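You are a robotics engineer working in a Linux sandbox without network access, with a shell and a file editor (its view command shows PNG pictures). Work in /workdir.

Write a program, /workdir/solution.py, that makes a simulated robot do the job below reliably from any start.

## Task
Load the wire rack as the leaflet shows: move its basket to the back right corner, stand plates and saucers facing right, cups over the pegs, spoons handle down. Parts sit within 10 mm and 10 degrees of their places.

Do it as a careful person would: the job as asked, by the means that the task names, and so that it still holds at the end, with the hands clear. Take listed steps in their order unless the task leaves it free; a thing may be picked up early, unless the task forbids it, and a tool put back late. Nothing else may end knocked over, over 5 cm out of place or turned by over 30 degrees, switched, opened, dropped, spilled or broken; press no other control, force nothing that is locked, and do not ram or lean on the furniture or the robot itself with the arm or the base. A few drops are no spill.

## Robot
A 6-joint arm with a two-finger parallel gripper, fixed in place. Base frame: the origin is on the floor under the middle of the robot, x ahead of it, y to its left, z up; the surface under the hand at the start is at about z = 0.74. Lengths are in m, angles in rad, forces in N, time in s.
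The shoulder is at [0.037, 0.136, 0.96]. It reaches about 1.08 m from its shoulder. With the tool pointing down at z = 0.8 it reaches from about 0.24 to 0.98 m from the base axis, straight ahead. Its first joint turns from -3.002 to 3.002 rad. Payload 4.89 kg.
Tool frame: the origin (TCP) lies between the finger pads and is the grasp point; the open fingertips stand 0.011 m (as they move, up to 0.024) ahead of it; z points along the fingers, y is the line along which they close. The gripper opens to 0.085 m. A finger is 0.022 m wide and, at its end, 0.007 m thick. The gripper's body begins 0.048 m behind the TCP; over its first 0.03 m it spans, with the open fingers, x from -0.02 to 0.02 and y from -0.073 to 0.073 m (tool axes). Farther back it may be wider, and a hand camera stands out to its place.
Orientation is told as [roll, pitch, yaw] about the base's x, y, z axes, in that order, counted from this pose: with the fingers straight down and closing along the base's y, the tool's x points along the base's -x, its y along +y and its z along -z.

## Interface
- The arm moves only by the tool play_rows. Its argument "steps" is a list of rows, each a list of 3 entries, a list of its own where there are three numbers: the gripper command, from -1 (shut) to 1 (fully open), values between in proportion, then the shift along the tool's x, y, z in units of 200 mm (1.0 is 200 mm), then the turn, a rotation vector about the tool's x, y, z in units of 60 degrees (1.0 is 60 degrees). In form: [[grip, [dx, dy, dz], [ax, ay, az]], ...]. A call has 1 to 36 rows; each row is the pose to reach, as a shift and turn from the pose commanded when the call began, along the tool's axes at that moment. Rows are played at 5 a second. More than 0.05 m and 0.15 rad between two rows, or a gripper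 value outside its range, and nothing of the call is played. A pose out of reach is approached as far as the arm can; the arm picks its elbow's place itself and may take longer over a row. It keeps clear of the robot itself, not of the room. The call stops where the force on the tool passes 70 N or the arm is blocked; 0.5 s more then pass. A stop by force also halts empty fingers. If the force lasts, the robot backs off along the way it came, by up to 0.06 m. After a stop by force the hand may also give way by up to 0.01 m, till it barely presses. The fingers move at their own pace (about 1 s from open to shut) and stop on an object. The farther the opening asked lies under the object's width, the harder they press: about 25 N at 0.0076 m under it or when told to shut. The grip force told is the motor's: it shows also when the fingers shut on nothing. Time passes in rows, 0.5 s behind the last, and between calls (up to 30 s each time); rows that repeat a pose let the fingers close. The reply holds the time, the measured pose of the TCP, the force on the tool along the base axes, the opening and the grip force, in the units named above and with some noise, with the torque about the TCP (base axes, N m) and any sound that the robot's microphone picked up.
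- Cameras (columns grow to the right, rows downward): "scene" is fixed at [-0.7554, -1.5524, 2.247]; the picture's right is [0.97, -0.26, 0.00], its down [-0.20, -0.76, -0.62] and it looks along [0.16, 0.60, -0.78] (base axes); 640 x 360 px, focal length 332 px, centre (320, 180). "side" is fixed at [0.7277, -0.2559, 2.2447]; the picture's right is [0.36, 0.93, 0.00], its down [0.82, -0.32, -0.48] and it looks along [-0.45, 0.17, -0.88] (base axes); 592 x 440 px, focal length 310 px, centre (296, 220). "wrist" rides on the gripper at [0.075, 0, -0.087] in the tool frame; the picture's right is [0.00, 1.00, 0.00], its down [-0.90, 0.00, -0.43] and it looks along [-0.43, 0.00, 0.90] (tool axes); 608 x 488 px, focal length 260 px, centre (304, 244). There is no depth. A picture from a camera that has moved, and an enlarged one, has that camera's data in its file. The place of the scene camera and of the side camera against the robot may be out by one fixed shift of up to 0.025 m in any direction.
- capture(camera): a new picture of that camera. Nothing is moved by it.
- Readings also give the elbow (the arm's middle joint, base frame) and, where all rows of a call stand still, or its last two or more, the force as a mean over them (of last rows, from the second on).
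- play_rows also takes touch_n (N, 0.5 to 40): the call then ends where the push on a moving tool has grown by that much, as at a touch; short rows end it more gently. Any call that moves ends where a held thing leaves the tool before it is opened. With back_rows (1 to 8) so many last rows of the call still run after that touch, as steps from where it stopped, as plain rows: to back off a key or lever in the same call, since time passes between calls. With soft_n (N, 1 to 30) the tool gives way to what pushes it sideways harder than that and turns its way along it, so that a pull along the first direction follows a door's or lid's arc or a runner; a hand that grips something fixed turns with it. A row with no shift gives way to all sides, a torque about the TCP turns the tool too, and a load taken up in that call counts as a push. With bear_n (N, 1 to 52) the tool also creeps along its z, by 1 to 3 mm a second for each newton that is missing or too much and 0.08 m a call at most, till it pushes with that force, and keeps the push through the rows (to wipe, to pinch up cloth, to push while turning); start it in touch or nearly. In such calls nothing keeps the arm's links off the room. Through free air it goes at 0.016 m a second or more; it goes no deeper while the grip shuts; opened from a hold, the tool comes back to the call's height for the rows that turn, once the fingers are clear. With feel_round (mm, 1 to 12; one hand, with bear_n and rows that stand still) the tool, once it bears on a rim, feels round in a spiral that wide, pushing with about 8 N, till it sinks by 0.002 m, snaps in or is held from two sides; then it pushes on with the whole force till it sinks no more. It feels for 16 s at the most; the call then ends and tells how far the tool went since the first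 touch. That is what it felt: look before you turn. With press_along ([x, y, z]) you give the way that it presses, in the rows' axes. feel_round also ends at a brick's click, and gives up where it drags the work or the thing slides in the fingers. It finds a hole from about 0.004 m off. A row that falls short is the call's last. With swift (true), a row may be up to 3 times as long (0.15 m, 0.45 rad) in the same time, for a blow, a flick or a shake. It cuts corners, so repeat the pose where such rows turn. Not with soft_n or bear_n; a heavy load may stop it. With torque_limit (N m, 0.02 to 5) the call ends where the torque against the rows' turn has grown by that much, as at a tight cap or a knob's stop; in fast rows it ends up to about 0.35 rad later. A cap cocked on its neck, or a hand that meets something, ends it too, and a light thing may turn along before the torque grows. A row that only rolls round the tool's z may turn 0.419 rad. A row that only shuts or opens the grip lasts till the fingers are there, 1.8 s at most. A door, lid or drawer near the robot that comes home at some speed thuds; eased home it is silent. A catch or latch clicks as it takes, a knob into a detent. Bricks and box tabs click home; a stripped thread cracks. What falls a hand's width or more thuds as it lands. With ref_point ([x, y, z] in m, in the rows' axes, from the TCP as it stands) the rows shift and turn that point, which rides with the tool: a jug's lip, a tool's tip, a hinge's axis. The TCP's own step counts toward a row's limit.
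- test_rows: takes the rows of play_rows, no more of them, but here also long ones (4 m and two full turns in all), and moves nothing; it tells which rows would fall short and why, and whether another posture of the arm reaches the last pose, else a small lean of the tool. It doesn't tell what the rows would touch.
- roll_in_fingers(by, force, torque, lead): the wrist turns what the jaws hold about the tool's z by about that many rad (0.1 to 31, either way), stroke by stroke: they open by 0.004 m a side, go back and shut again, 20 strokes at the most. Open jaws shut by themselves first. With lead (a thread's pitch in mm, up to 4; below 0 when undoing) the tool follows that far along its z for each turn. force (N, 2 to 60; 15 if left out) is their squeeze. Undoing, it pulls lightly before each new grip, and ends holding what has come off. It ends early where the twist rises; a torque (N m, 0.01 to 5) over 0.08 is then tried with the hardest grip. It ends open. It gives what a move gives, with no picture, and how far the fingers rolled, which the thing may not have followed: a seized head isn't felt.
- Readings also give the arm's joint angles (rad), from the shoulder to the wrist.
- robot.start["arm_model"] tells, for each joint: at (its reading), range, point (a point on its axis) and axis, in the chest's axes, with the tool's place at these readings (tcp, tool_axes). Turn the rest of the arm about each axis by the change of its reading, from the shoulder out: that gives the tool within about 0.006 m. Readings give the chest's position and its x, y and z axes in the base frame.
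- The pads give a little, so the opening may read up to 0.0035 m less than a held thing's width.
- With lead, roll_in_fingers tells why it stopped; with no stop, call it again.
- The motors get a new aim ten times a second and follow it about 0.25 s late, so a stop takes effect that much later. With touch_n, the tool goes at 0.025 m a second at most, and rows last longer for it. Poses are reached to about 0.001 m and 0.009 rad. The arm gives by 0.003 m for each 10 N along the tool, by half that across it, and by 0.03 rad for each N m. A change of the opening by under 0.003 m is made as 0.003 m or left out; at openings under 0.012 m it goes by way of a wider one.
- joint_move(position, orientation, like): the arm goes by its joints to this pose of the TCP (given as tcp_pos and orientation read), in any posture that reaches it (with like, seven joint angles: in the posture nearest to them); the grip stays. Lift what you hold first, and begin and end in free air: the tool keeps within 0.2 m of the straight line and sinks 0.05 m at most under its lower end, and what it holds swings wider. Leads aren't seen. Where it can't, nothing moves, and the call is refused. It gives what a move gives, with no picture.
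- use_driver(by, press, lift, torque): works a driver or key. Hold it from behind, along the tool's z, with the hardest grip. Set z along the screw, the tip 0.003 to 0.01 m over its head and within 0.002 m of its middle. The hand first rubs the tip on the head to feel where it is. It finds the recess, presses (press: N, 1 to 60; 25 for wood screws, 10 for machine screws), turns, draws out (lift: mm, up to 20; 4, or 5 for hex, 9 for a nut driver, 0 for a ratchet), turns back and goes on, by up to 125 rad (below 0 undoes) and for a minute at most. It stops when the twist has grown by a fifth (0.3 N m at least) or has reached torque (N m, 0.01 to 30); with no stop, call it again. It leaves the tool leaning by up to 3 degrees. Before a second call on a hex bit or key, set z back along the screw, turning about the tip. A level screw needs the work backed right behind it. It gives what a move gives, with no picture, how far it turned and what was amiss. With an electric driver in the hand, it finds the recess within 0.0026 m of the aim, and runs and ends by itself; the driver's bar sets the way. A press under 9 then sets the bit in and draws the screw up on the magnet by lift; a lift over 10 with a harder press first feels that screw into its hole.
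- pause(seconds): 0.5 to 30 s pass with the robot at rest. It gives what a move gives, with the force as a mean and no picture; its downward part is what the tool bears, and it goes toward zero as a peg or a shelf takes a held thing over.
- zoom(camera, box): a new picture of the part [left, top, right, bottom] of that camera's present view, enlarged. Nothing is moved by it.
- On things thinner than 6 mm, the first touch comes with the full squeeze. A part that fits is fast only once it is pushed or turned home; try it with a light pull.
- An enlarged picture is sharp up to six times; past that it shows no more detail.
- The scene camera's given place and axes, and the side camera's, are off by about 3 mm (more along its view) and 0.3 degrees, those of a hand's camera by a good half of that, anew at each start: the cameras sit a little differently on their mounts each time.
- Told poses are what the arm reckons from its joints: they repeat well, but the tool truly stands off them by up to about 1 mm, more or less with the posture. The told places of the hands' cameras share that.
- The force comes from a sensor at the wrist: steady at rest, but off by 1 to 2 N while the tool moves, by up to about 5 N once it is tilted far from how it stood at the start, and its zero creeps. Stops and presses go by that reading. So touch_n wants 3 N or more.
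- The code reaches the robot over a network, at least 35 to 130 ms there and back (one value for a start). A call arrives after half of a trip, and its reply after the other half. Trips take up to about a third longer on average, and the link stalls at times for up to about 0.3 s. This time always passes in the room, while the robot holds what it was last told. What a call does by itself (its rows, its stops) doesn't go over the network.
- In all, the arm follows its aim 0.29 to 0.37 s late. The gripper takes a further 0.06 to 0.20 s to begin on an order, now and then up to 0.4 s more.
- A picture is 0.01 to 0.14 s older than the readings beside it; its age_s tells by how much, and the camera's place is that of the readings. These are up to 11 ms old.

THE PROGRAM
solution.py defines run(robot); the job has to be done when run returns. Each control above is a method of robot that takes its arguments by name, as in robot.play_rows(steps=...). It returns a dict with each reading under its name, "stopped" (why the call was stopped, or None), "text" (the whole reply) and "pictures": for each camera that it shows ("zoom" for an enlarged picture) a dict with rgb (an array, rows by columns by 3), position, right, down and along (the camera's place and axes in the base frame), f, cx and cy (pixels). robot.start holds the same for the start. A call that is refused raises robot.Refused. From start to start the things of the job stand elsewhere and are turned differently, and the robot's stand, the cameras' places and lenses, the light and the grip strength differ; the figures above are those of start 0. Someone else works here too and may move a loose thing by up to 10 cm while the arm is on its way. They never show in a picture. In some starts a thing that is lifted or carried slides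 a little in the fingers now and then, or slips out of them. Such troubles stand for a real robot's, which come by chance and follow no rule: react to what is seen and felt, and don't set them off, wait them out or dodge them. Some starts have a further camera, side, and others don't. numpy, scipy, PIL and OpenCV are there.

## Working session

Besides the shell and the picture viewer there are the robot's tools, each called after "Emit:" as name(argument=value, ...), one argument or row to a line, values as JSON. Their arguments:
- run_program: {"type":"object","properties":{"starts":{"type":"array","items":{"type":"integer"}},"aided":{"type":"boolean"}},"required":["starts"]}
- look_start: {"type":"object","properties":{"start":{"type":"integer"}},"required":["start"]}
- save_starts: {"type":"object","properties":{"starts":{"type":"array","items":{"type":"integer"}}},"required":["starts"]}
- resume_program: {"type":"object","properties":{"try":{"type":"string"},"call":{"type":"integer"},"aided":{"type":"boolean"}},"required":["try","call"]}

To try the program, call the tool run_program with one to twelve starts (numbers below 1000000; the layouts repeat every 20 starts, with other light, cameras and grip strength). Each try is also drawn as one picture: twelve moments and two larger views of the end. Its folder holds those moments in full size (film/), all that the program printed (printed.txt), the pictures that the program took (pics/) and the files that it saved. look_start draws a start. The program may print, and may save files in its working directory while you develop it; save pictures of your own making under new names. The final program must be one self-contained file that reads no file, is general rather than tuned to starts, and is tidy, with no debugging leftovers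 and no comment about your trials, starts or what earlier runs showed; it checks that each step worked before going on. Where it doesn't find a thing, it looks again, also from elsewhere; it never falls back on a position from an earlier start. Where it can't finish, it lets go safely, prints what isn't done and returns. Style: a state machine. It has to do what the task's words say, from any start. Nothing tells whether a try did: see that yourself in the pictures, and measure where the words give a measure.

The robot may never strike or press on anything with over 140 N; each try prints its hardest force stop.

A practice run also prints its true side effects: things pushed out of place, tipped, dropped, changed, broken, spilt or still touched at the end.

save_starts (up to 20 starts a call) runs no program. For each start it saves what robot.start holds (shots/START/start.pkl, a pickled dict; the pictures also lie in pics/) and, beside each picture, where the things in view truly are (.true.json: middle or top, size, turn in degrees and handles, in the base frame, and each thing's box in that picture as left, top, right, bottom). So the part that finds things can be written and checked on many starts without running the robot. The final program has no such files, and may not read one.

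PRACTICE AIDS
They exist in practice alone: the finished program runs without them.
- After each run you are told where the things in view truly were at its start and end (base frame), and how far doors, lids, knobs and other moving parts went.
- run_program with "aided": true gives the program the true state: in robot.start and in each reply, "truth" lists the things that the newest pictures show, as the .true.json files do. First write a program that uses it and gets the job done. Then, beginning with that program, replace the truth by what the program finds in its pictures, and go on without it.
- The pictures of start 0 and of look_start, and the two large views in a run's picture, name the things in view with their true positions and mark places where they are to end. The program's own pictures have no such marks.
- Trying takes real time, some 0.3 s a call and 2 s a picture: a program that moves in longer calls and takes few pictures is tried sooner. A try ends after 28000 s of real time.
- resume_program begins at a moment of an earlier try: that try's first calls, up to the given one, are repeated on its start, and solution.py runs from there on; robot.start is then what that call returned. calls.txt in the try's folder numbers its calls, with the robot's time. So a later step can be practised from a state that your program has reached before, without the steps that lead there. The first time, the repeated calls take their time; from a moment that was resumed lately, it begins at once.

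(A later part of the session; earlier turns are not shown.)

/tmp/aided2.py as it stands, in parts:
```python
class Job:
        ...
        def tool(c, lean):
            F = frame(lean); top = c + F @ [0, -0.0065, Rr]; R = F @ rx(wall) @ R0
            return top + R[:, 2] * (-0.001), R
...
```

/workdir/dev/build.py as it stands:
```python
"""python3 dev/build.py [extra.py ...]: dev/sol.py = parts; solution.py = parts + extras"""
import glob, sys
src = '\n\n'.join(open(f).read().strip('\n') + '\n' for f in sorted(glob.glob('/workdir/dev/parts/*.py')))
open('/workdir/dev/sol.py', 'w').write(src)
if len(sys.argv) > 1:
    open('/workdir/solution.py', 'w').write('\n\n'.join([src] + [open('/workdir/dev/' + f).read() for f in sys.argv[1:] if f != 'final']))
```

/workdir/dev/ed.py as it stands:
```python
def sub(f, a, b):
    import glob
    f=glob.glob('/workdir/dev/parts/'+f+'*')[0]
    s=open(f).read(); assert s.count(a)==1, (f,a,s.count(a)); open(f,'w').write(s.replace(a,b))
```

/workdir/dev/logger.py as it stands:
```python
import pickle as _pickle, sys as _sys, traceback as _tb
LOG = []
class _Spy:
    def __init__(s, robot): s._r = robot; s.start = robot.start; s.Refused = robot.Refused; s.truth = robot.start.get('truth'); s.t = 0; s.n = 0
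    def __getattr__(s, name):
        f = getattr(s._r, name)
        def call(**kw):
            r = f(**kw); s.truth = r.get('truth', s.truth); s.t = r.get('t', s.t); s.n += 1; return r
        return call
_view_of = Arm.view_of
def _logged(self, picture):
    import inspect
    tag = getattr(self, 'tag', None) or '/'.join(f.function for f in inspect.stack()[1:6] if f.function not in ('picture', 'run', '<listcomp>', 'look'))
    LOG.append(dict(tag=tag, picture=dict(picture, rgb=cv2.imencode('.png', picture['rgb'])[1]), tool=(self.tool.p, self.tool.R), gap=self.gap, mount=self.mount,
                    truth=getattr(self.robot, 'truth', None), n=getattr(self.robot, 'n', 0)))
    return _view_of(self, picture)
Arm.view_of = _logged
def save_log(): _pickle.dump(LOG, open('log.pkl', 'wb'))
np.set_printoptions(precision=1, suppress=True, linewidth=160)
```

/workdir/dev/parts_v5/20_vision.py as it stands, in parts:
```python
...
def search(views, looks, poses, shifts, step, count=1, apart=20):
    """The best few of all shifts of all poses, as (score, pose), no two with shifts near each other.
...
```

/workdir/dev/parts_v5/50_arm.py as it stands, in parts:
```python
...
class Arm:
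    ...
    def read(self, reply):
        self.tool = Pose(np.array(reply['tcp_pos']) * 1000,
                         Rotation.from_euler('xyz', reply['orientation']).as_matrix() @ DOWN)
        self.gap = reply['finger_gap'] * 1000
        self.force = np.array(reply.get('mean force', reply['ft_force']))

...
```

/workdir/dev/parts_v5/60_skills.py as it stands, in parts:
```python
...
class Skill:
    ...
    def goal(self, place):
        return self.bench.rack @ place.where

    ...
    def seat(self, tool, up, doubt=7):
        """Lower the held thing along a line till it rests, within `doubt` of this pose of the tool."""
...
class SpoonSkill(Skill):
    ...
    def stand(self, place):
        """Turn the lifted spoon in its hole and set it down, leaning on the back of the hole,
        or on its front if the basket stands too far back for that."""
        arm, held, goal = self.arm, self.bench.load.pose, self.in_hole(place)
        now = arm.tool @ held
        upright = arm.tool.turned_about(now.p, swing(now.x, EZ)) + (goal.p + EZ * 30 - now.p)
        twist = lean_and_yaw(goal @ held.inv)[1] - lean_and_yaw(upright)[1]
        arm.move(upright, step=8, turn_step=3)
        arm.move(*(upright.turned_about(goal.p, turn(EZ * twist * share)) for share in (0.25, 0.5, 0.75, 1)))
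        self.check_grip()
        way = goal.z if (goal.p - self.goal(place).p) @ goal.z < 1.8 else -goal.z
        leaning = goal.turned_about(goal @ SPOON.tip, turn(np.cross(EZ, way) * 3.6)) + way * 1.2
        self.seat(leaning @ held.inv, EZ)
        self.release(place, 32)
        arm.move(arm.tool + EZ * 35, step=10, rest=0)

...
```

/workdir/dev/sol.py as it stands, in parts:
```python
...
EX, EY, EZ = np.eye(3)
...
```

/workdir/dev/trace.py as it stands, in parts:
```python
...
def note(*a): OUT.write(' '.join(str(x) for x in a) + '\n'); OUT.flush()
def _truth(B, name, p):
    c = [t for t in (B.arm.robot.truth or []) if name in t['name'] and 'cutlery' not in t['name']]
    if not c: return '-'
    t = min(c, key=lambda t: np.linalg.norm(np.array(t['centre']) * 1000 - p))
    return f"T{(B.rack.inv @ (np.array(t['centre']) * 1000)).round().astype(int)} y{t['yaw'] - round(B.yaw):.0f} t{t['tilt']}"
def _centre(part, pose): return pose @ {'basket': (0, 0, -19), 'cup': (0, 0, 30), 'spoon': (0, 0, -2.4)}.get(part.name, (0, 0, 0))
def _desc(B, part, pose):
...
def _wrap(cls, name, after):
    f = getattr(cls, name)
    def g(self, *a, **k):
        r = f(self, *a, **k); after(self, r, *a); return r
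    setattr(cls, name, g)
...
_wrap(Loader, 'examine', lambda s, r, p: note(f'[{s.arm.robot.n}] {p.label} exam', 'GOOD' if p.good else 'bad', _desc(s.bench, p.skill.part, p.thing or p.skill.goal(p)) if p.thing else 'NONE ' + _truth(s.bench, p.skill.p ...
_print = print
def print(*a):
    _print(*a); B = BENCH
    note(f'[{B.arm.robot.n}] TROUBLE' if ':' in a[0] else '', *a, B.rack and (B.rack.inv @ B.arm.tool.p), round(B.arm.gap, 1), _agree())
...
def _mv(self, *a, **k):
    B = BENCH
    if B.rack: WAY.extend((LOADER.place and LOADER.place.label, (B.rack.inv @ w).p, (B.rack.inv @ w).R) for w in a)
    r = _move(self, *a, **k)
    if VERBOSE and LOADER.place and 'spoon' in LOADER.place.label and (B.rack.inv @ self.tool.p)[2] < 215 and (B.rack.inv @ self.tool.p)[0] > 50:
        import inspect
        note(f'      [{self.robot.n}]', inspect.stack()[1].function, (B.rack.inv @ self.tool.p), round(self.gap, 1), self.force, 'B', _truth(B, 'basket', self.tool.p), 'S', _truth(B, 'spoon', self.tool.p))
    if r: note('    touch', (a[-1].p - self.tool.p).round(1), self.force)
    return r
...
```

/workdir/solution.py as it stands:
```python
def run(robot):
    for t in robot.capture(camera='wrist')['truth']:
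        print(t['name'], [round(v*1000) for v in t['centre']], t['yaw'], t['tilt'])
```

```bash
cd /workdir && python3 - <<'E'
exec(open('/workdir/dev/ed.py').read())
sub('60', '''        """Turn the lifted spoon in its hole and set it down, leaning on the back of the hole,
        or on its front if the basket stands too far back for that."""
''', '''        """Turn the lifted spoon in its hole and set it down, leaning on the back of the hole,
        or on its front if the basket stands too far back for that. An outer one stands a little
        farther out, so that its neighbour does not fall against it."""
''')
sub('60', '''        self.seat(leaning @ held.inv, EZ)
''', '''        outward = (goal.p - place.holder.thing.p) @ goal.y
        self.seat(leaning @ held.inv + goal.y * 3 * np.sign(outward) * (abs(outward) > 50), EZ)
''')
s=open('dev/trace.py').read()
s=s.replace("""'S', _truth(B, 'spoon', self.tool.p))""","""'S', _all(B))""")
s=s.replace("def _centre(","""def _all(B):
    c = [(B.rack.inv @ (np.array(t['centre']) * 1000), t) for t in (B.arm.robot.truth or []) if 'spoon' in t['name']]
    return ' '.join(f"({p[0]:.0f},{p[1]:.0f},{p[2]:.0f} y{t['yaw'] - round(B.yaw):.0f} t{t['tilt']})" for p, t in sorted(c, key=lambda i: -i[0][1]) if p[0] > 60)
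def _centre(""",1)
s=s.replace("_print = print","""_wrap(SpoonSkill, 'release', lambda s, r, *a: note('      tool x', (s.bench.rack.inv @ s.arm.tool).x.round(2), 'y', (s.bench.rack.inv @ s.arm.tool).y.round(2)))
_print = print""",1)
open('dev/trace.py','w').write(s)
E
python3 dev/build.py logger.py trace.py && python3 -c "import ast;ast.parse(open('/workdir/solution.py').read())"
```

```text
(no output)
```

Emit:
run_program(
  starts=[110,112,116,117,124,125,129,109],
  aided=true,
)

```text
start 110: the program ran to its end; ended at 1086 s after 650 calls; force stops 0; side effects: none; picture: runs/035_start110/film.png
truly, at the start (base frame, m): slotted basket middle [0.53, 0.242, 0.844], turned -90.0 degrees; tea plate middle [0.558, 0.446, 0.845], turned -90.0 degrees; tea plate middle [0.558, 0.584, 0.845], turned -90.0 degrees; tea plate middle [0.558, 0.481, 0.845], turned -90.0 degrees; small saucer middle [0.558, 0.409, 0.835], turned -90.0 degrees; small saucer middle [0.558, 0.547, 0.835], turned -90.0 degrees; small saucer middle [0.558, 0.512, 0.835], turned -90.0 degrees; demitasse cup middle [0.618, -0.08, 0.792], turned -90.0 degrees; coffee spoon middle [0.502, -0.052, 0.773], turned 0.0 degrees; demitasse cup middle [0.618, -0.18, 0.792], turned -90.0 degrees; coffee spoon middle [0.502, -0.105, 0.773], turned 0.0 degrees; demitasse cup middle [0.706, -0.08, 0.792], turned -90.0 degrees; coffee spoon middle [0.502, -0.158, 0.773], turned 0.0 degrees; demitasse cup middle [0.706, -0.18, 0.792], turned -90.0 degrees; coffee spoon middle [0.502, -0.211, 0.773], turned 0.0 degrees; small wire rack middle [0.585, 0.185, 0.814], turned -90.0 degrees
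truly, at the end (base frame, m): slotted basket middle [0.689, 0.1, 0.844], turned -90.0 degrees; tea plate middle [0.53, 0.33, 0.859], turned -93.0 degrees; tea plate middle [0.53, 0.269, 0.86], turned -85.0 degrees; tea plate middle [0.53, 0.299, 0.859], turned -86.0 degrees; small saucer middle [0.53, 0.236, 0.849], turned -99.0 degrees; small saucer middle [0.53, 0.174, 0.849], turned -94.0 degrees; small saucer middle [0.53, 0.205, 0.849], turned -92.0 degrees; demitasse cup middle [0.672, 0.31, 0.812], turned 0.0 degrees; coffee spoon middle [0.694, 0.169, 0.852], turned 0.0 degrees; demitasse cup middle [0.592, 0.056, 0.812], turned -15.0 degrees; coffee spoon middle [0.694, 0.029, 0.852], turned -1.0 degrees; demitasse cup middle [0.673, 0.222, 0.812], turned -105.0 degrees; coffee spoon middle [0.694, 0.127, 0.852], turned -1.0 degrees; demitasse cup middle [0.501, 0.057, 0.812], turned -45.0 degrees; coffee spoon middle [0.694, 0.072, 0.852], turned 1.0 degrees; small wire rack middle [0.585, 0.185, 0.814], turned -90.0 degrees
The rack is loaded.

start 112: the program ran to its end; ended at 1031 s after 658 calls; force stops 0; side effects: none; picture: runs/035_start112/film.png
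truly, at the start (base frame, m): slotted basket middle [0.53, 0.192, 0.844], turned -90.0 degrees; tea plate middle [0.558, 0.396, 0.845], turned -90.0 degrees; tea plate middle [0.558, 0.534, 0.845], turned -90.0 degrees; tea plate middle [0.558, 0.431, 0.845], turned -90.0 degrees; small saucer middle [0.558, 0.359, 0.835], turned -90.0 degrees; small saucer middle [0.558, 0.497, 0.835], turned -90.0 degrees; small saucer middle [0.558, 0.462, 0.835], turned -90.0 degrees; demitasse cup middle [0.618, -0.13, 0.792], turned -90.0 degrees; coffee spoon middle [0.502, -0.102, 0.773], turned 0.0 degrees; demitasse cup middle [0.618, -0.23, 0.792], turned -90.0 degrees; coffee spoon middle [0.501, -0.155, 0.773], turned 0.0 degrees; demitasse cup middle [0.706, -0.13, 0.792], turned -90.0 degrees; coffee spoon middle [0.501, -0.208, 0.773], turned 0.0 degrees; demitasse cup middle [0.706, -0.23, 0.792], turned -90.0 degrees; coffee spoon middle [0.501, -0.261, 0.773], turned 0.0 degrees; small wire rack middle [0.585, 0.135, 0.814], turned -90.0 degrees
truly, at the end (base frame, m): slotted basket middle [0.689, 0.051, 0.844], turned -90.0 degrees; tea plate middle [0.53, 0.281, 0.86], turned -90.0 degrees; tea plate middle [0.53, 0.218, 0.859], turned -90.0 degrees; tea plate middle [0.53, 0.249, 0.859], turned -88.0 degrees; small saucer middle [0.53, 0.185, 0.849], turned -97.0 degrees; small saucer middle [0.53, 0.123, 0.849], turned -91.0 degrees; small saucer middle [0.53, 0.154, 0.849], turned -91.0 degrees; demitasse cup middle [0.673, 0.26, 0.812], turned 180.0 degrees; coffee spoon middle [0.694, 0.121, 0.852], turned 0.0 degrees; demitasse cup middle [0.593, 0.006, 0.812], turned -30.0 degrees; coffee spoon middle [0.693, -0.017, 0.852], turned -1.0 degrees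; demitasse cup middle [0.671, 0.171, 0.812], turned -90.0 degrees; coffee spoon middle [0.694, 0.081, 0.852], turned 0.0 degrees; demitasse cup middle [0.502, 0.008, 0.812], turned -45.0 degrees; coffee spoon middle [0.694, 0.024, 0.852], turned 1.0 degrees; small wire rack middle [0.585, 0.135, 0.814], turned -90.0 degrees
The rack is loaded.

start 116: the program ran to its end; ended at 1101 s after 666 calls; force stops 0; side effects: none; picture: runs/035_start116/film.png
truly, at the start (base frame, m): slotted basket middle [0.53, 0.242, 0.844], turned -90.0 degrees; tea plate middle [0.558, 0.446, 0.845], turned -90.0 degrees; tea plate middle [0.558, 0.584, 0.845], turned -90.0 degrees; tea plate middle [0.558, 0.481, 0.845], turned -90.0 degrees; small saucer middle [0.558, 0.409, 0.835], turned -90.0 degrees; small saucer middle [0.558, 0.547, 0.835], turned -90.0 degrees; small saucer middle [0.558, 0.512, 0.835], turned -90.0 degrees; demitasse cup middle [0.618, -0.08, 0.792], turned -90.0 degrees; coffee spoon middle [0.502, -0.052, 0.773], turned 0.0 degrees; demitasse cup middle [0.618, -0.18, 0.792], turned -90.0 degrees; coffee spoon middle [0.501, -0.105, 0.773], turned 0.0 degrees; demitasse cup middle [0.706, -0.08, 0.792], turned -90.0 degrees; coffee spoon middle [0.501, -0.158, 0.773], turned 0.0 degrees; demitasse cup middle [0.706, -0.18, 0.792], turned -90.0 degrees; coffee spoon middle [0.501, -0.211, 0.773], turned 0.0 degrees; small wire rack middle [0.585, 0.185, 0.814], turned -90.0 degrees
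truly, at the end (base frame, m): slotted basket middle [0.69, 0.099, 0.844], turned -89.0 degrees; tea plate middle [0.53, 0.33, 0.859], turned -93.0 degrees; tea plate middle [0.53, 0.269, 0.859], turned -88.0 degrees; tea plate middle [0.53, 0.3, 0.86], turned -87.0 degrees; small saucer middle [0.53, 0.234, 0.848], turned -96.0 degrees; small saucer middle [0.53, 0.173, 0.849], turned -88.0 degrees; small saucer middle [0.53, 0.204, 0.849], turned -95.0 degrees; demitasse cup middle [0.672, 0.311, 0.812], turned -45.0 degrees; coffee spoon middle [0.694, 0.167, 0.852], turned 0.0 degrees; demitasse cup middle [0.593, 0.058, 0.812], turned -15.0 degrees; coffee spoon middle [0.695, 0.03, 0.852], turned 0.0 degrees; demitasse cup middle [0.673, 0.222, 0.812], turned -134.0 degrees; coffee spoon middle [0.694, 0.128, 0.852], turned 1.0 degrees; demitasse cup middle [0.502, 0.058, 0.812], turned -45.0 degrees; coffee spoon middle [0.695, 0.071, 0.852], turned 1.0 degrees; small wire rack middle [0.585, 0.185, 0.814], turned -90.0 degrees
cup 4: it slipped out of the fingers
The rack is loaded.

start 117: the program ran to its end; ended at 1028 s after 648 calls; force stops 0; side effects: none; picture: runs/035_start117/film.png
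truly, at the start (base frame, m): slotted basket middle [0.53, 0.192, 0.844], turned -90.0 degrees; tea plate middle [0.558, 0.396, 0.845], turned -90.0 degrees; tea plate middle [0.558, 0.534, 0.845], turned -90.0 degrees; tea plate middle [0.558, 0.431, 0.845], turned -90.0 degrees; small saucer middle [0.558, 0.359, 0.835], turned -90.0 degrees; small saucer middle [0.558, 0.497, 0.835], turned -90.0 degrees; small saucer middle [0.558, 0.462, 0.835], turned -90.0 degrees; demitasse cup middle [0.618, -0.13, 0.792], turned -90.0 degrees; coffee spoon middle [0.502, -0.102, 0.773], turned 0.0 degrees; demitasse cup middle [0.618, -0.23, 0.792], turned -90.0 degrees; coffee spoon middle [0.501, -0.155, 0.773], turned 0.0 degrees; demitasse cup middle [0.706, -0.13, 0.792], turned -90.0 degrees; coffee spoon middle [0.501, -0.208, 0.773], turned 0.0 degrees; demitasse cup middle [0.706, -0.23, 0.792], turned -90.0 degrees; coffee spoon middle [0.501, -0.261, 0.773], turned 0.0 degrees; small wire rack middle [0.585, 0.135, 0.814], turned -90.0 degrees
truly, at the end (base frame, m): slotted basket middle [0.69, 0.051, 0.844], turned -90.0 degrees; tea plate middle [0.53, 0.281, 0.86], turned -89.0 degrees; tea plate middle [0.53, 0.218, 0.859], turned -85.0 degrees; tea plate middle [0.53, 0.25, 0.859], turned -90.0 degrees; small saucer middle [0.53, 0.185, 0.849], turned -99.0 degrees; small saucer middle [0.53, 0.123, 0.849], turned -93.0 degrees; small saucer middle [0.53, 0.154, 0.848], turned -94.0 degrees; demitasse cup middle [0.672, 0.26, 0.812], turned 1.0 degrees; coffee spoon middle [0.694, 0.121, 0.852], turned 1.0 degrees; demitasse cup middle [0.593, 0.009, 0.812], turned -180.0 degrees; coffee spoon middle [0.694, -0.017, 0.852], turned 1.0 degrees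; demitasse cup middle [0.673, 0.171, 0.812], turned -105.0 degrees; coffee spoon middle [0.695, 0.079, 0.852], turned -1.0 degrees; demitasse cup middle [0.502, 0.008, 0.812], turned -45.0 degrees; coffee spoon middle [0.694, 0.022, 0.852], turned 0.0 degrees; small wire rack middle [0.585, 0.135, 0.814], turned -90.0 degrees
The rack is loaded.

start 124: the program ran to its end; ended at 1057 s after 657 calls; force stops 0; side effects: none; picture: runs/035_start124/film.png
truly, at the start (base frame, m): slotted basket middle [0.53, 0.192, 0.844], turned -90.0 degrees; tea plate middle [0.558, 0.396, 0.845], turned -90.0 degrees; tea plate middle [0.558, 0.534, 0.845], turned -90.0 degrees; tea plate middle [0.558, 0.431, 0.845], turned -90.0 degrees; small saucer middle [0.558, 0.359, 0.835], turned -90.0 degrees; small saucer middle [0.558, 0.497, 0.835], turned -90.0 degrees; demitasse cup middle [0.618, -0.13, 0.792], turned -90.0 degrees; coffee spoon middle [0.502, -0.102, 0.773], turned 0.0 degrees; demitasse cup middle [0.618, -0.23, 0.792], turned -90.0 degrees; coffee spoon middle [0.502, -0.155, 0.773], turned 0.0 degrees; demitasse cup middle [0.706, -0.13, 0.792], turned -90.0 degrees; coffee spoon middle [0.502, -0.208, 0.773], turned 0.0 degrees; demitasse cup middle [0.706, -0.23, 0.792], turned -90.0 degrees; coffee spoon middle [0.502, -0.261, 0.773], turned 0.0 degrees; small wire rack middle [0.585, 0.135, 0.814], turned -90.0 degrees; rack kit board middle [0.588, 0.135, 0.796], turned -90.0 degrees
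truly, at the end (base frame, m): slotted basket middle [0.69, 0.051, 0.844], turned -90.0 degrees; tea plate middle [0.53, 0.281, 0.859], turned -94.0 degrees; tea plate middle [0.53, 0.219, 0.859], turned -88.0 degrees; tea plate middle [0.53, 0.25, 0.86], turned -93.0 degrees; small saucer middle [0.53, 0.185, 0.849], turned -97.0 degrees; small saucer middle [0.53, 0.124, 0.849], turned -92.0 degrees; small saucer middle [0.53, 0.155, 0.849], turned -87.0 degrees; demitasse cup middle [0.674, 0.261, 0.812], turned -180.0 degrees; coffee spoon middle [0.694, 0.119, 0.852], turned 0.0 degrees; demitasse cup middle [0.593, 0.009, 0.812], turned -180.0 degrees; coffee spoon middle [0.695, -0.017, 0.852], turned 1.0 degrees; demitasse cup middle [0.673, 0.17, 0.812], turned 75.0 degrees; coffee spoon middle [0.694, 0.079, 0.852], turned 0.0 degrees; demitasse cup middle [0.502, 0.009, 0.812], turned -45.0 degrees; coffee spoon middle [0.695, 0.021, 0.852], turned 1.0 degrees; small wire rack middle [0.585, 0.135, 0.814], turned -90.0 degrees
The rack is loaded.

start 125: the program ran to its end; ended at 1172 s after 740 calls; force stops 0; side effects: none; picture: runs/035_start125/film.png
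truly, at the start (base frame, m): slotted basket middle [0.63, 0.092, 0.844], turned -90.0 degrees; tea plate middle [0.658, 0.296, 0.845], turned -90.0 degrees; tea plate middle [0.658, 0.434, 0.845], turned -90.0 degrees; tea plate middle [0.658, 0.331, 0.845], turned -90.0 degrees; small saucer middle [0.658, 0.259, 0.835], turned -90.0 degrees; small saucer middle [0.658, 0.397, 0.835], turned -90.0 degrees; small saucer middle [0.658, 0.362, 0.835], turned -90.0 degrees; demitasse cup middle [0.718, -0.23, 0.792], turned -90.0 degrees; coffee spoon middle [0.602, -0.202, 0.773], turned 0.0 degrees; demitasse cup middle [0.718, -0.33, 0.792], turned -90.0 degrees; coffee spoon middle [0.601, -0.255, 0.773], turned 0.0 degrees; demitasse cup middle [0.806, -0.23, 0.792], turned -90.0 degrees; coffee spoon middle [0.601, -0.308, 0.773], turned 0.0 degrees; demitasse cup middle [0.806, -0.33, 0.792], turned -90.0 degrees; coffee spoon middle [0.601, -0.361, 0.773], turned 0.0 degrees; small wire rack middle [0.685, 0.035, 0.814], turned -90.0 degrees
truly, at the end (base frame, m): slotted basket middle [0.789, -0.05, 0.844], turned -90.0 degrees; tea plate middle [0.63, 0.181, 0.86], turned -94.0 degrees; tea plate middle [0.63, 0.119, 0.859], turned -89.0 degrees; tea plate middle [0.63, 0.15, 0.86], turned -88.0 degrees; small saucer middle [0.63, 0.085, 0.848], turned -93.0 degrees; small saucer middle [0.63, 0.023, 0.849], turned -97.0 degrees; small saucer middle [0.63, 0.054, 0.848], turned -95.0 degrees; demitasse cup middle [0.772, 0.161, 0.812], turned -45.0 degrees; coffee spoon middle [0.793, 0.018, 0.852], turned -1.0 degrees; demitasse cup middle [0.693, -0.091, 0.812], turned -180.0 degrees; coffee spoon middle [0.793, -0.12, 0.852], turned 0.0 degrees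; demitasse cup middle [0.772, 0.071, 0.812], turned -105.0 degrees; coffee spoon middle [0.794, -0.022, 0.852], turned 1.0 degrees; demitasse cup middle [0.601, -0.092, 0.812], turned -45.0 degrees; coffee spoon middle [0.793, -0.081, 0.852], turned 0.0 degrees; small wire rack middle [0.685, 0.035, 0.814], turned -90.0 degrees
The rack is loaded.

start 129: the program ran to its end; ended at 1110 s after 658 calls; force stops 0; side effects: none; picture: runs/035_start129/film.png
truly, at the start (base frame, m): slotted basket middle [0.53, 0.242, 0.844], turned -90.0 degrees; tea plate middle [0.558, 0.446, 0.845], turned -90.0 degrees; tea plate middle [0.558, 0.584, 0.845], turned -90.0 degrees; tea plate middle [0.558, 0.481, 0.845], turned -90.0 degrees; small saucer middle [0.558, 0.409, 0.835], turned -90.0 degrees; small saucer middle [0.558, 0.547, 0.835], turned -90.0 degrees; small saucer middle [0.558, 0.512, 0.835], turned -90.0 degrees; demitasse cup middle [0.618, -0.08, 0.792], turned -90.0 degrees; coffee spoon middle [0.502, -0.052, 0.773], turned 0.0 degrees; demitasse cup middle [0.618, -0.18, 0.792], turned -90.0 degrees; coffee spoon middle [0.502, -0.105, 0.773], turned 0.0 degrees; demitasse cup middle [0.706, -0.08, 0.792], turned -90.0 degrees; coffee spoon middle [0.502, -0.158, 0.773], turned 0.0 degrees; demitasse cup middle [0.706, -0.18, 0.792], turned -90.0 degrees; coffee spoon middle [0.502, -0.211, 0.773], turned 0.0 degrees
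truly, at the end (base frame, m): slotted basket middle [0.689, 0.099, 0.844], turned -90.0 degrees; tea plate middle [0.53, 0.33, 0.859], turned -90.0 degrees; tea plate middle [0.53, 0.268, 0.859], turned -91.0 degrees; tea plate middle [0.53, 0.3, 0.86], turned -88.0 degrees; small saucer middle [0.53, 0.236, 0.849], turned -97.0 degrees; small saucer middle [0.53, 0.173, 0.849], turned -92.0 degrees; small saucer middle [0.53, 0.205, 0.849], turned -87.0 degrees; demitasse cup middle [0.674, 0.222, 0.812], turned -46.0 degrees; coffee spoon middle [0.693, 0.168, 0.852], turned -1.0 degrees; demitasse cup middle [0.593, 0.057, 0.812], turned -15.0 degrees; coffee spoon middle [0.694, 0.031, 0.852], turned 1.0 degrees; demitasse cup middle [0.673, 0.311, 0.812], turned -90.0 degrees; coffee spoon middle [0.693, 0.129, 0.852], turned 16.0 degrees; demitasse cup middle [0.503, 0.059, 0.812], turned -45.0 degrees; coffee spoon middle [0.693, 0.071, 0.852], turned -1.0 degrees; small wire rack middle [0.585, 0.185, 0.814], turned -90.0 degrees
cup 1: it is no longer where it was seen
The rack is loaded.

start 109: the program ran to its end; ended at 1035 s after 656 calls; force stops 0; side effects: none; picture: runs/035_start109/film.png
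truly, at the start (base frame, m): slotted basket middle [0.53, 0.242, 0.844], turned -90.0 degrees; tea plate middle [0.558, 0.446, 0.845], turned -90.0 degrees; tea plate middle [0.558, 0.584, 0.845], turned -90.0 degrees; tea plate middle [0.558, 0.481, 0.845], turned -90.0 degrees; small saucer middle [0.558, 0.409, 0.835], turned -90.0 degrees; small saucer middle [0.558, 0.547, 0.835], turned -90.0 degrees; small saucer middle [0.558, 0.512, 0.835], turned -90.0 degrees; demitasse cup middle [0.618, -0.08, 0.792], turned -90.0 degrees; coffee spoon middle [0.502, -0.052, 0.773], turned 0.0 degrees; demitasse cup middle [0.618, -0.18, 0.792], turned -90.0 degrees; coffee spoon middle [0.501, -0.105, 0.773], turned 0.0 degrees; demitasse cup middle [0.706, -0.08, 0.792], turned -90.0 degrees; coffee spoon middle [0.501, -0.158, 0.773], turned 0.0 degrees; demitasse cup middle [0.706, -0.18, 0.792], turned -90.0 degrees; coffee spoon middle [0.501, -0.211, 0.773], turned 0.0 degrees; small wire rack middle [0.585, 0.185, 0.814], turned -90.0 degrees
truly, at the end (base frame, m): slotted basket middle [0.691, 0.098, 0.844], turned -90.0 degrees; tea plate middle [0.53, 0.33, 0.859], turned -91.0 degrees; tea plate middle [0.53, 0.268, 0.859], turned -86.0 degrees; tea plate middle [0.53, 0.3, 0.859], turned -86.0 degrees; small saucer middle [0.53, 0.236, 0.849], turned -98.0 degrees; small saucer middle [0.53, 0.173, 0.849], turned -95.0 degrees; small saucer middle [0.53, 0.205, 0.849], turned -95.0 degrees; demitasse cup middle [0.674, 0.311, 0.812], turned -180.0 degrees; coffee spoon middle [0.695, 0.16, 0.852], turned -42.0 degrees; demitasse cup middle [0.593, 0.058, 0.812], turned -15.0 degrees; coffee spoon middle [0.696, 0.028, 0.852], turned 0.0 degrees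; demitasse cup middle [0.672, 0.221, 0.812], turned -135.0 degrees; coffee spoon middle [0.695, 0.125, 0.852], turned 0.0 degrees; demitasse cup middle [0.502, 0.058, 0.812], turned -45.0 degrees; coffee spoon middle [0.695, 0.068, 0.852], turned 1.0 degrees; small wire rack middle [0.585, 0.185, 0.814], turned -90.0 degrees
The rack is loaded.
```

```bash
cd /workdir && python3 - <<'E'
import glob,re
import numpy as np
for f in sorted(glob.glob('runs/035_*/log.txt')):
    print(f, end=' ')
    for l in open(f):
        m=re.search(r'spoon (\d) exam bad \[\s*(\S+)\s+(\S+)\s+(\S+?)\s*\] lean\[\s*(\S+)\s+(\S+?)\s*\] f(\S+)',l)
        if m:
            k=int(m[1]); h=-85+(66,28,-28,-66)[k-1]; out=1 if k<3 else -1
            bowl=(float(m[3])-h+45*np.sin(np.radians(float(m[6]))))*out
            print(f's{k}:{bowl:.0f}/f{m[7]}',end='  ')
    print()
E
awk '/spoon 2 find/,0' runs/035_start125/log.txt | grep -v touch | cut -c1-210 | sed -e 's/\[[-0-9. ]*\] B/B/' | head -70
```

```text
runs/035_start109/log.txt s1:-2/f-148  s4:-12/f177  s2:-8/f-180  s3:-7/f-179  
runs/035_start110/log.txt s1:13/f-179  s4:13/f-179  s2:-7/f-180  s3:1/f-172  
runs/035_start112/log.txt s1:14/f178  s4:12/f-177  s2:11/f167  s3:-9/f-180  
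runs/035_start116/log.txt s1:-12/f-176  s4:3/f-177  s2:1/f172  s3:2/f-172  
runs/035_start117/log.txt s1:7/f-179  s4:-13/f178  s2:-7/f-165  s3:-8/f177  
runs/035_start124/log.txt s1:14/f179  s4:-7/f155  s2:3/f179  s3:-8/f180  
runs/035_start125/log.txt s1:14/f-180  s4:-13/f180  s2:14/f180  s3:9/f-159  s1:2/f-0  
runs/035_start129/log.txt s1:-13/f-172  s4:-2/f180  s2:-1/f172  s3:-7/f180  
[476] spoon 2 find 2 [ -86.1 -342.6   11.2] y0 | T[ -86 -342   11] y0 t0 [0.99, 0.99]
  [484] took 6.8 yaw0 [ -86.3 -342.9   11.2] y-0 | T[ -86 -344   11] y1 t1 [0.88]
      [486] travel [ 86.2 -38.  212.7] 6.8 B T[102 -84  82] y-90 t0 S (106,-16,90 y1 t95) (104,-44,195 y88 t91) (106,-154,90 y0 t96)
      [488] insert [ 85.5 -40.8 200.3] 6.8 B T[102 -84  82] y-90 t0 S (106,-16,90 y1 t95) (104,-46,183 y93 t92) (106,-154,90 y0 t96)
      [489] feel [ 85.  -44.4 170.6] 6.8 B T[102 -84  82] y-90 t0 S (106,-16,90 y1 t95) (103,-50,153 y93 t92) (106,-154,90 y0 t96)
      [490] feel [ 85.2 -50.2 129.2] 6.8 B T[102 -84  82] y-90 t0 S (106,-16,90 y1 t95) (104,-56,112 y93 t92) (106,-154,90 y0 t96)
      [491] release [ 85.3 -50.1 129.5] 12.7 B T[102 -84  82] y-90 t0 S (106,-16,90 y0 t95) (109,-53,88 y50 t79) (106,-154,90 y0 t96)
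      tool x [-0.6 -0.  -0.8] y [ 0.1  1.  -0.1]
      [492] insert [ 71.  -46.8 129.1] 12.7 B T[102 -84  82] y-90 t0 S (106,-16,90 y0 t95) (109,-53,88 y50 t79) (106,-154,90 y0 t96)
[499] spoon 2 exam bad [109.2 -53.4  87. ] lean[10. 13.] f180 | T[109 -53  88] y50 t79 [0.8, 0.52, 0.61, 0.43, 0.68, 0.79]
      [500] travel [139.  -84.9 213.4] 12.7 B T[102 -84  82] y-90 t0 S (106,-16,90 y0 t95) (109,-53,88 y50 t79) (106,-154,90 y0 t96)
  rack [686.9  33.7 762. ] -0.01 [0.45]
[502] basket exam GOOD [101.2 -84.2  82. ] y-0.2 t0.0 | T[102 -84  82] y-90 t0 [0.45, 0.84, 0.84]
      [503] travel [106.9 -31.2 183.1] 44.0 B T[102 -84  82] y-90 t0 S (106,-16,90 y0 t95) (109,-53,88 y50 t79) (106,-154,90 y0 t96)
      [504] reach [108.  -31.2 183.8] 44.0 B T[102 -84  82] y-90 t0 S (106,-16,90 y0 t95) (109,-53,88 y50 t79) (106,-154,90 y0 t96)
      [506] feel [105.5 -39.1 149.3] 44.0 B T[102 -84  82] y-90 t0 S (106,-16,90 y0 t95) (109,-53,88 y50 t79) (106,-154,90 y0 t96)
      [507] close [105.5 -39.1 149.5] 6.8 B T[102 -84  82] y-90 t0 S (94,-16,90 y-180 t84) (102,-53,89 y76 t87) (106,-154,90 y0 t96)
  [507] took 6.8 yaw-90 [103.3 -53.2  88.2] lean[ 2. 13.] f179 | T[102 -53  89] y76 t87 []
      [508] lift [106.9 -38.4 179.3] 7.1 B T[102 -84  82] y-90 t0 S (94,-16,90 y-180 t84) (103,-52,119 y77 t87) (106,-154,90 y0 t96)
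      [509] stand [103.8 -55.7 183.3] 7.1 B T[102 -84  82] y-90 t0 S (94,-16,90 y-180 t84) (104,-55,121 y78 t90) (106,-154,90 y0 t96)
      [510] stand [ 99.  -55.9 182. ] 7.1 B T[102 -84  82] y-90 t0 S (94,-16,90 y-180 t84) (99,-57,120 y-105 t90) (106,-154,90 y0 t96)
      [512] feel [108.1 -57.1 159.6] 7.1 B T[102 -84  82] y-90 t0 S (94,-16,90 y-180 t84) (105,-58,97 y-11 t93) (106,-154,90 y0 t96)
      [513] feel [108.7 -56.1 152.3] 7.1 B T[102 -84  82] y-90 t0 S (94,-16,90 y-180 t84) (105,-57,90 y-11 t93) (106,-154,90 y0 t96)
      [515] feel [108.8 -56.1 152.3] 7.1 B T[102 -84  82] y-90 t0 S (94,-16,90 y-180 t84) (105,-57,90 y-11 t93) (106,-154,90 y0 t96)
    felt [ 0.  -0.7  0.4]
      [517] seat [108.8 -56.1 152.3] 7.1 B T[102 -84  82] y-90 t0 S (94,-16,90 y-180 t84) (105,-57,90 y-11 t93) (106,-154,90 y0 t96)
      [518] release [108.9 -56.2 152.4] 31.9 B T[102 -84  82] y-90 t0 S (94,-16,90 y-180 t84) (106,-56,90 y1 t95) (106,-154,90 y0 t96)
      tool x [ 0. -1. -0.] y [-1.  -0.   0.1]
      [519] stand [108.8 -56.4 187.6] 31.9 B T[102 -84  82] y-90 t0 S (94,-16,90 y-180 t84) (106,-56,90 y1 t95) (106,-154,90 y0 t96)
      [520] travel [108.6 -56.3 211.9] 31.9 B T[102 -84  82] y-90 t0 S (94,-16,90 y-180 t84) (106,-56,90 y1 t95) (106,-154,90 y0 t96)
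[526] spoon 2 exam GOOD [104.8 -56.5  90. ] lean[5. 0.] f-0 | T[106 -56  90] y1 t95 [0.86, 0.9, 0.8, 0.86, 0.65, 0.86]
      [527] travel [138.2 -84.  213.5] 31.9 B T[102 -84  82] y-90 t0 S (94,-16,90 y-180 t84) (106,-56,90 y1 t95) (106,-154,90 y0 t96)
  rack [686.8  33.4 762. ] -0.03 [0.44]
[529] basket exam GOOD [101.2 -84.1  82. ] y-0.2 t0.0 | T[102 -83  82] y-90 t0 [0.44, 0.83, 0.83]
[534] spoon 3 find 1 [ -86.3 -395.3   11. ] y-0 | T[ -86 -394   11] y0 t0 [1.0]
  [542] took 6.8 yaw0 [ -86.3 -395.7   11. ] y-0 | T[ -85 -396   11] y1 t0 [0.98]
      [544] travel [  85.3 -129.9  213.3] 6.8 B T[102 -83  82] y-90 t0 S (94,-15,90 y-180 t84) (106,-55,90 y1 t95) (104,-125,195 y-90 t91) (106,-153,90 y0 t96)
      [546] insert [  83.9 -128.2  201.7] 6.8 B T[102 -83  82] y-90 t0 S (94,-15,90 y-180 t84) (106,-55,90 y1 t95) (103,-123,184 y-94 t91) (106,-153,90 y0 t96)
      [547] feel [  84.9 -124.6  171.9] 6.8 B T[102 -83  82] y-90 t0 S (94,-15,90 y-180 t84) (106,-55,90 y1 t95) (104,-119,154 y-95 t92) (106,-153,90 y0 t96)
      [548] feel [  84.  -118.8  130.7] 6.8 B T[102 -83  82] y-90 t0 S (94,-15,90 y-180 t84) (106,-55,90 y1 t95) (103,-114,112 y-90 t91) (106,-153,90 y0 t96)
      [549] release [  84.  -118.8  130.8] 12.7 B T[102 -83  82] y-90 t0 S (94,-15,90 y-180 t84) (107,-55,90 y1 t95) (109,-113,89 y-47 t86) (106,-153,90 y0 t96)
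      tool x [-0.6  0.  -0.8] y [-0.1  1.   0.1]
      [550] insert [  70.5 -121.8  130.6] 12.7 B T[102 -83  82] y-90 t0 S (94,-15,90 y-180 t84) (107,-55,90 y1 t95) (109,-113,89 y-47 t86) (106,-153,90 y0 t96)
[557] spoon 3 exam bad [ 109.5 -115.    87.7] lean[ 7. -9.] f-159 | T[ 109 -113   89] y-47 t86 [0.82, 0.82, 0.77, 0.77, 0.71, 0.84]
      [558] travel [139.  -84.1 213.8] 12.7 B T[102 -83  82] y-90 t0 S (94,-15,90 y-180 t84) (107,-55,90 y1 t95) (109,-113,89 y-47 t86) (106,-153,90 y0 t96)
  rack [687.2  33.5 762. ] -0.02 [0.46]
[560] basket exam GOOD [101.  -84.3  82.1] y-0.0 t0.0 | T[102 -83  82] y-90 t0 [0.46, 0.83, 0.83]
      [561] travel [ 104.5 -130.9  185.1] 44.0 B T[102 -83  82] y-90 t0 S (94,-15,90 y-180 t84) (107,-55,90 y1 t95) (109,-113,89 y-47 t86) (106,-153,90 y0 t96)
      [562] reach [ 103.4 -130.6  185.2] 44.0 B T[102 -83  82] y-90 t0 S (94,-15,90 y-180 t84) (107,-55,90 y1 t95) (109,-113,89 y-47 t86) (106,-153,90 y0 t96)
      [564] feel [ 103.4 -125.6  149.4] 44.0 B T[102 -83  82] y-90 t0 S (94,-15,90 y-180 t84) (107,-55,90 y1 t95) (109,-113,89 y-47 t86) (106,-153,90 y0 t96)
      [565] close [ 103.3 -125.6  150. ] 6.8 B T[102 -83  82] y-90 t0 S (94,-15,90 y-180 t84) (107,-55,90 y1 t95) (103,-114,90 y-86 t89) (106,-153,90 y0 t96)
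  [565] took 6.8 yaw-90 [ 103.4 -116.    88.4] lean[ 0. -9.] f180 | T[ 103 -114   90] y-86 t89 []
      [566] lift [ 103.3 -124.7  179.8] 6.8 B T[102 -83  82] y-90 t0 S (94,-15,90 y-180 t84) (107,-55,90 y1 t95) (103,-113,119 y-87 t90) (106,-153,90 y0 t96)
      [567] stand [ 103.  -112.6  182.1] 6.8 B T[102 -83  82] y-90 t0 S (94,-15,90 y-180 t84) (107,-55,90 y1 t95) (103,-110,121 y-64 t90) (106,-153,90 y0 t96)
      [568] stand [  99.2 -111.4  182. ] 6.8 B T[102 -83  82] y-90 t0 S (94,-15,90 y-180 t84) (107,-55,90 y1 t95) (100,-113,121 y103 t90) (106,-153,90 y0 t96)
      [570] feel [ 107.5 -111.9  159. ] 7.1 B T[102 -83  82] y-90 t0 S (94,-15,90 y-180 t84) (107,-55,90 y1 t95) (104,-113,98 y6 t94) (106,-153,90 y0 t96)
      [571] feel [ 108.1 -111.7  151.4] 7.1 B T[102 -83  82] y-90 t0 S (94,-15,90 y-180 t84) (107,-55,90 y1 t95) (105,-113,90 y11 t94) (106,-153,90 y0 t96)
      [573] feel [ 108.4 -112.   151.4] 7.1 B T[102 -83  82] y-90 t0 S (94,-15,90 y-180 t84) (107,-55,90 y1 t95) (105,-114,90 y11 t93) (106,-153,90 y0 t96)
    felt [0.4 0.1 0.8]
      [575] seat [ 108.4 -112.1  151.4] 7.1 B T[102 -83  82] y-90 t0 S (94,-15,90 y-180 t84) (107,-55,90 y1 t95) (105,-114,90 y11 t94) (106,-153,90 y0 t96)
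      [576] release [ 108.4 -112.1  151.4] 31.9 B T[102 -83  82] y-90 t0 S (94,-15,90 y-180 t84) (107,-55,90 y1 t95) (106,-114,90 y-1 t95) (106,-153,90 y0 t96)
      tool x [-0. -1.  0.] y [-1.   0.   0.1]
      [577] stand [ 108.4 -111.9  186.3] 31.9 B T[102 -83  82] y-90 t0 S (94,-15,90 y-180 t84) (107,-55,90 y1 t95) (106,-114,90 y-1 t95) (106,-153,90 y0 t96)
      [578] travel [ 108.4 -112.1  212.5] 31.9 B T[102 -83  82] y-90 t0 S (94,-15,90 y-180 t84) (107,-55,90 y1 t95) (106,-114,90 y-1 t95) (106,-153,90 y0 t96)
[584] spoon 3 exam GOOD [ 105.4 -115.8   89.6] lean[ 4. -0.] f1 | T[ 106 -114   90] y-1 t95 [0.87, 0.86, 0.86, 0.7, 0.74, 0.87]
  rack [687.4  33.4 762. ] -0.06 [0.45]
[587] basket exam GOOD [100.9 -84.1  82. ] y-0.0 t0.0 | T[102 -83  82] y-90 t0 [0.45, 0.81, 0.81]
[591] plate 1 exam GOOD [-58.3 145.1  97.1] l13.1 y-90 | T[-58 148  98] y-94 t78 [0.5, 0.41, 0.38]
[596] plate 2 exam GOOD [-58.3 113.9  97.2] l13.1 y-90 | T[-58 117  98] y-88 t78 [0.54, 0.47, 0.5]
[601] plate 3 exam GOOD [-58.2  83.9  97. ] l12.5 y-90 | T[-57  86  97] y-89 t77 [0.69, 0.53, 0.5]
```

```bash
cd /workdir && awk '/spoon 1 exam bad/,0' runs/035_start109/log.txt | grep -v touch | cut -c1-210 | sed -e 's/\[[-0-9. ]*\] B/B/' | head -60
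```

```text
[387] spoon 1 exam bad [108.1 -21.6  88.4] lean[10.  1.] f-148 | T[109 -20  90] y5 t81 [0.91, 0.68, 0.82, 0.86, 0.81, 0.8]
  rack [587.6 183.3 761.2] -0.02 [0.4]
[390] basket exam GOOD [102.3 -84.9  82. ] y-0.2 t0.0 | T[102 -83  83] y-90 t0 [0.4, 0.88, 0.88]
      [391] travel [111.1 -21.3 186.4] 44.0 B T[102 -83  83] y-90 t0 S (109,-20,90 y5 t81)
      [392] reach [112.1 -20.3 186.6] 44.0 B T[102 -83  83] y-90 t0 S (109,-20,90 y5 t81)
      [394] feel [108.6 -22.8 152. ] 44.0 B T[102 -83  83] y-90 t0 S (109,-20,90 y5 t81)
      [395] close [108.5 -22.8 152.2] 7.0 B T[102 -83  83] y-90 t0 S (103,-18,91 y38 t86)
  [395] took 7.0 yaw-90 [104.3 -22.9  89.5] lean[4. 1.] f180 | T[103 -18  91] y38 t86 []
      [396] lift [110.1 -17.4 182.1] 7.0 B T[102 -83  83] y-90 t0 S (105,-13,121 y39 t86)
      [397] stand [104.6 -19.8 182.9] 7.0 B T[102 -83  83] y-90 t0 S (103,-14,121 y79 t89)
      [398] stand [101.1 -18.2 182. ] 7.0 B T[102 -84  83] y-90 t0 S (101,-23,121 y-95 t90)
      [400] feel [109.7 -15.  160.1] 7.0 B T[102 -84  83] y-90 t0 S (105,-20,99 y-31 t94)
      [401] feel [109.7 -15.  152.5] 7.0 B T[102 -84  83] y-90 t0 S (105,-20,91 y-31 t94)
      [403] feel [109.5 -15.  152.5] 7.0 B T[102 -84  83] y-90 t0 S (105,-20,91 y-33 t94)
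    felt [-0.4 -1.4  0.2]
      [405] seat [109.5 -15.  152.5] 7.0 B T[102 -84  83] y-90 t0 S (105,-20,91 y-34 t94)
      [406] release [109.5 -15.  152.5] 31.8 B T[102 -84  83] y-90 t0 S (107,-20,91 y-27 t95)
      tool x [ 0. -1.  0.] y [-1.  -0.   0.1]
      [407] stand [109.2 -14.3 187.1] 31.8 B T[102 -84  83] y-90 t0 S (107,-20,91 y-27 t95)
      [408] travel [109.1 -14.3 212.3] 31.8 B T[102 -84  83] y-90 t0 S (107,-20,91 y-27 t95)
[414] spoon 1 exam GOOD [107.1 -21.3  89.7] lean[ 5. -3.] f1 | T[107 -20  91] y-27 t95 [0.93, 0.93, 0.94, 0.8, 0.81, 0.93]
      [415] travel [138.6 -84.6 214.2] 31.8 B T[102 -84  83] y-90 t0 S (107,-20,91 y-27 t95)
  rack [587.4 183.6 761.2] -0.05 [0.41]
[417] basket exam GOOD [102.7 -85.3  82. ] y-0.3 t0.0 | T[103 -85  83] y-90 t0 [0.41, 0.93, 0.93]
[422] spoon 4 find 3 [ -86.4 -290.1   11.6] y0 | T[ -86 -289   12] y0 t0 [1.0, 0.99, 0.99]
  [430] took 6.7 yaw-0 [ -87.3 -290.1   11.6] y-0 | T[ -86 -290   12] y0 t0 [0.91]
      [432] travel [  86.1 -151.6  212.6] 6.7 B T[103 -85  83] y-90 t0 S (108,-21,91 y-27 t95) (105,-152,194 y-155 t90)
      [434] insert [  86.  -151.4  199.7] 6.7 B T[103 -85  83] y-90 t0 S (108,-21,91 y-27 t95) (105,-152,181 y94 t90)
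      [435] feel [  85.3 -151.4  169.5] 6.7 B T[103 -85  83] y-90 t0 S (108,-21,91 y-27 t95) (104,-152,151 y145 t91)
      [436] feel [  86.  -151.5  128.4] 6.7 B T[103 -85  83] y-90 t0 S (108,-21,91 y-27 t95) (104,-151,110 y-94 t90)
      [437] release [  86.  -151.4  128.5] 12.9 B T[104 -85  83] y-90 t0 S (108,-21,91 y-27 t95) (110,-148,89 y48 t79)
      tool x [-0.6  0.  -0.8] y [0. 1. 0.]
      [438] insert [  72.  -151.8  128.3] 12.9 B T[104 -85  83] y-90 t0 S (108,-21,91 y-27 t95) (110,-148,89 y48 t79)
[445] spoon 4 exam bad [ 110.5 -148.5   87.1] lean[10. 12.] f177 | T[ 110 -148   89] y48 t79 [0.86, 0.86, 0.52, 0.61, 0.79, 0.88]
      [446] travel [138.9 -85.  214.1] 12.9 B T[104 -85  83] y-90 t0 S (108,-21,91 y-27 t95) (110,-148,89 y48 t79)
  rack [587.6 183.3 761.2] -0.12 [0.39]
[448] basket exam GOOD [102.7 -85.3  82.1] y-0.2 t0.0 | T[104 -84  83] y-90 t0 [0.39, 0.86, 0.85]
      [449] travel [ 108.8 -126.1  183.7] 44.0 B T[104 -84  83] y-90 t0 S (107,-20,91 y-27 t95) (110,-147,89 y48 t79)
      [450] reach [ 107.5 -127.4  183.9] 44.0 B T[104 -84  83] y-90 t0 S (107,-20,91 y-27 t95) (110,-147,89 y48 t79)
      [452] feel [ 106.8 -134.6  149.5] 44.0 B T[104 -84  83] y-90 t0 S (107,-20,91 y-27 t95) (110,-147,89 y48 t79)
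      [453] close [ 106.7 -134.6  149.7] 7.0 B T[104 -84  83] y-90 t0 S (107,-20,91 y-29 t95) (104,-146,90 y77 t87)
  [453] took 7.0 yaw-90 [ 104.6 -147.7   88.3] lean[ 2. 12.] f179 | T[ 104 -146   90] y77 t87 []
      [454] lift [ 107.6 -133.6  179.1] 7.0 B T[104 -84  83] y-90 t0 S (107,-20,91 y-29 t95) (105,-145,120 y77 t87)
      [455] stand [ 105.5 -152.2  183. ] 7.0 B T[104 -84  83] y-90 t0 S (107,-20,91 y-29 t95) (105,-151,122 y5 t89)
      [456] stand [  99.8 -151.2  181.9] 7.0 B T[104 -84  83] y-90 t0 S (107,-20,91 y-29 t95) (100,-152,121 y172 t90)
      [458] feel [ 109.2 -153.3  160.2] 7.0 B T[104 -84  83] y-90 t0 S (107,-20,91 y-29 t95) (106,-154,99 y2 t93)
      [459] feel [ 109.1 -154.2  151.9] 7.0 B T[104 -84  83] y-90 t0 S (107,-20,91 y-29 t95) (106,-154,91 y-2 t93)
      [461] feel [ 109.2 -154.   151.9] 7.0 B T[104 -84  83] y-90 t0 S (107,-20,91 y-29 t95) (106,-154,91 y-2 t93)
    felt [-0.2 -0.1 -0.5]
      [463] seat [ 109.2 -154.   151.9] 7.0 B T[104 -84  83] y-90 t0 S (107,-20,91 y-29 t95) (106,-154,91 y-2 t93)
      [464] release [ 109.2 -154.   151.9] 31.8 B T[104 -84  83] y-90 t0 S (107,-20,91 y-29 t95) (109,-154,91 y0 t95)
      tool x [ 0. -1.  0.] y [-1.  -0.   0.1]
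      [465] stand [ 108.9 -153.8  187. ] 31.8 B T[104 -84  83] y-90 t0 S (107,-20,91 y-29 t95) (109,-154,91 y0 t95)
      [466] travel [ 109.1 -154.   211.5] 31.8 B T[104 -84  83] y-90 t0 S (107,-20,91 y-29 t95) (109,-154,91 y0 t95)
[472] spoon 4 exam GOOD [ 107.6 -155.5   90. ] lean[ 5. -0.] f1 | T[ 109 -154   91] y0 t95 [0.92, 0.83, 0.93, 0.89, 0.78, 0.92]
      [473] travel [138.8 -84.6 213.6] 31.8 B T[104 -84  83] y-90 t0 S (107,-20,91 y-29 t95) (109,-154,91 y0 t95)
  rack [587.7 183.4 761.2] -0.09 [0.42]
[475] basket exam GOOD [102.7 -85.2  82. ] y0.3 t0.0 | T[103 -84  83] y-90 t0 [0.42, 0.89, 0.9]
[480] spoon 2 find 2 [ -86.5 -342.6   11.7] y0 | T[ -86 -342   12] y0 t0 [1.0, 1.0]
  [488] took 6.7 yaw-0 [ -87.3 -342.9   11.7] y-0 | T[ -85 -343   12] y0 t0 [0.95]
```

```bash
cd /workdir && cp dev/parts_v5/*.py dev/parts/ && python3 dev/build.py final && cmp solution.py dev/final_v5.py && cmp solution.py runs/032_start120/solution.py && echo restored
```

```text
restored
```

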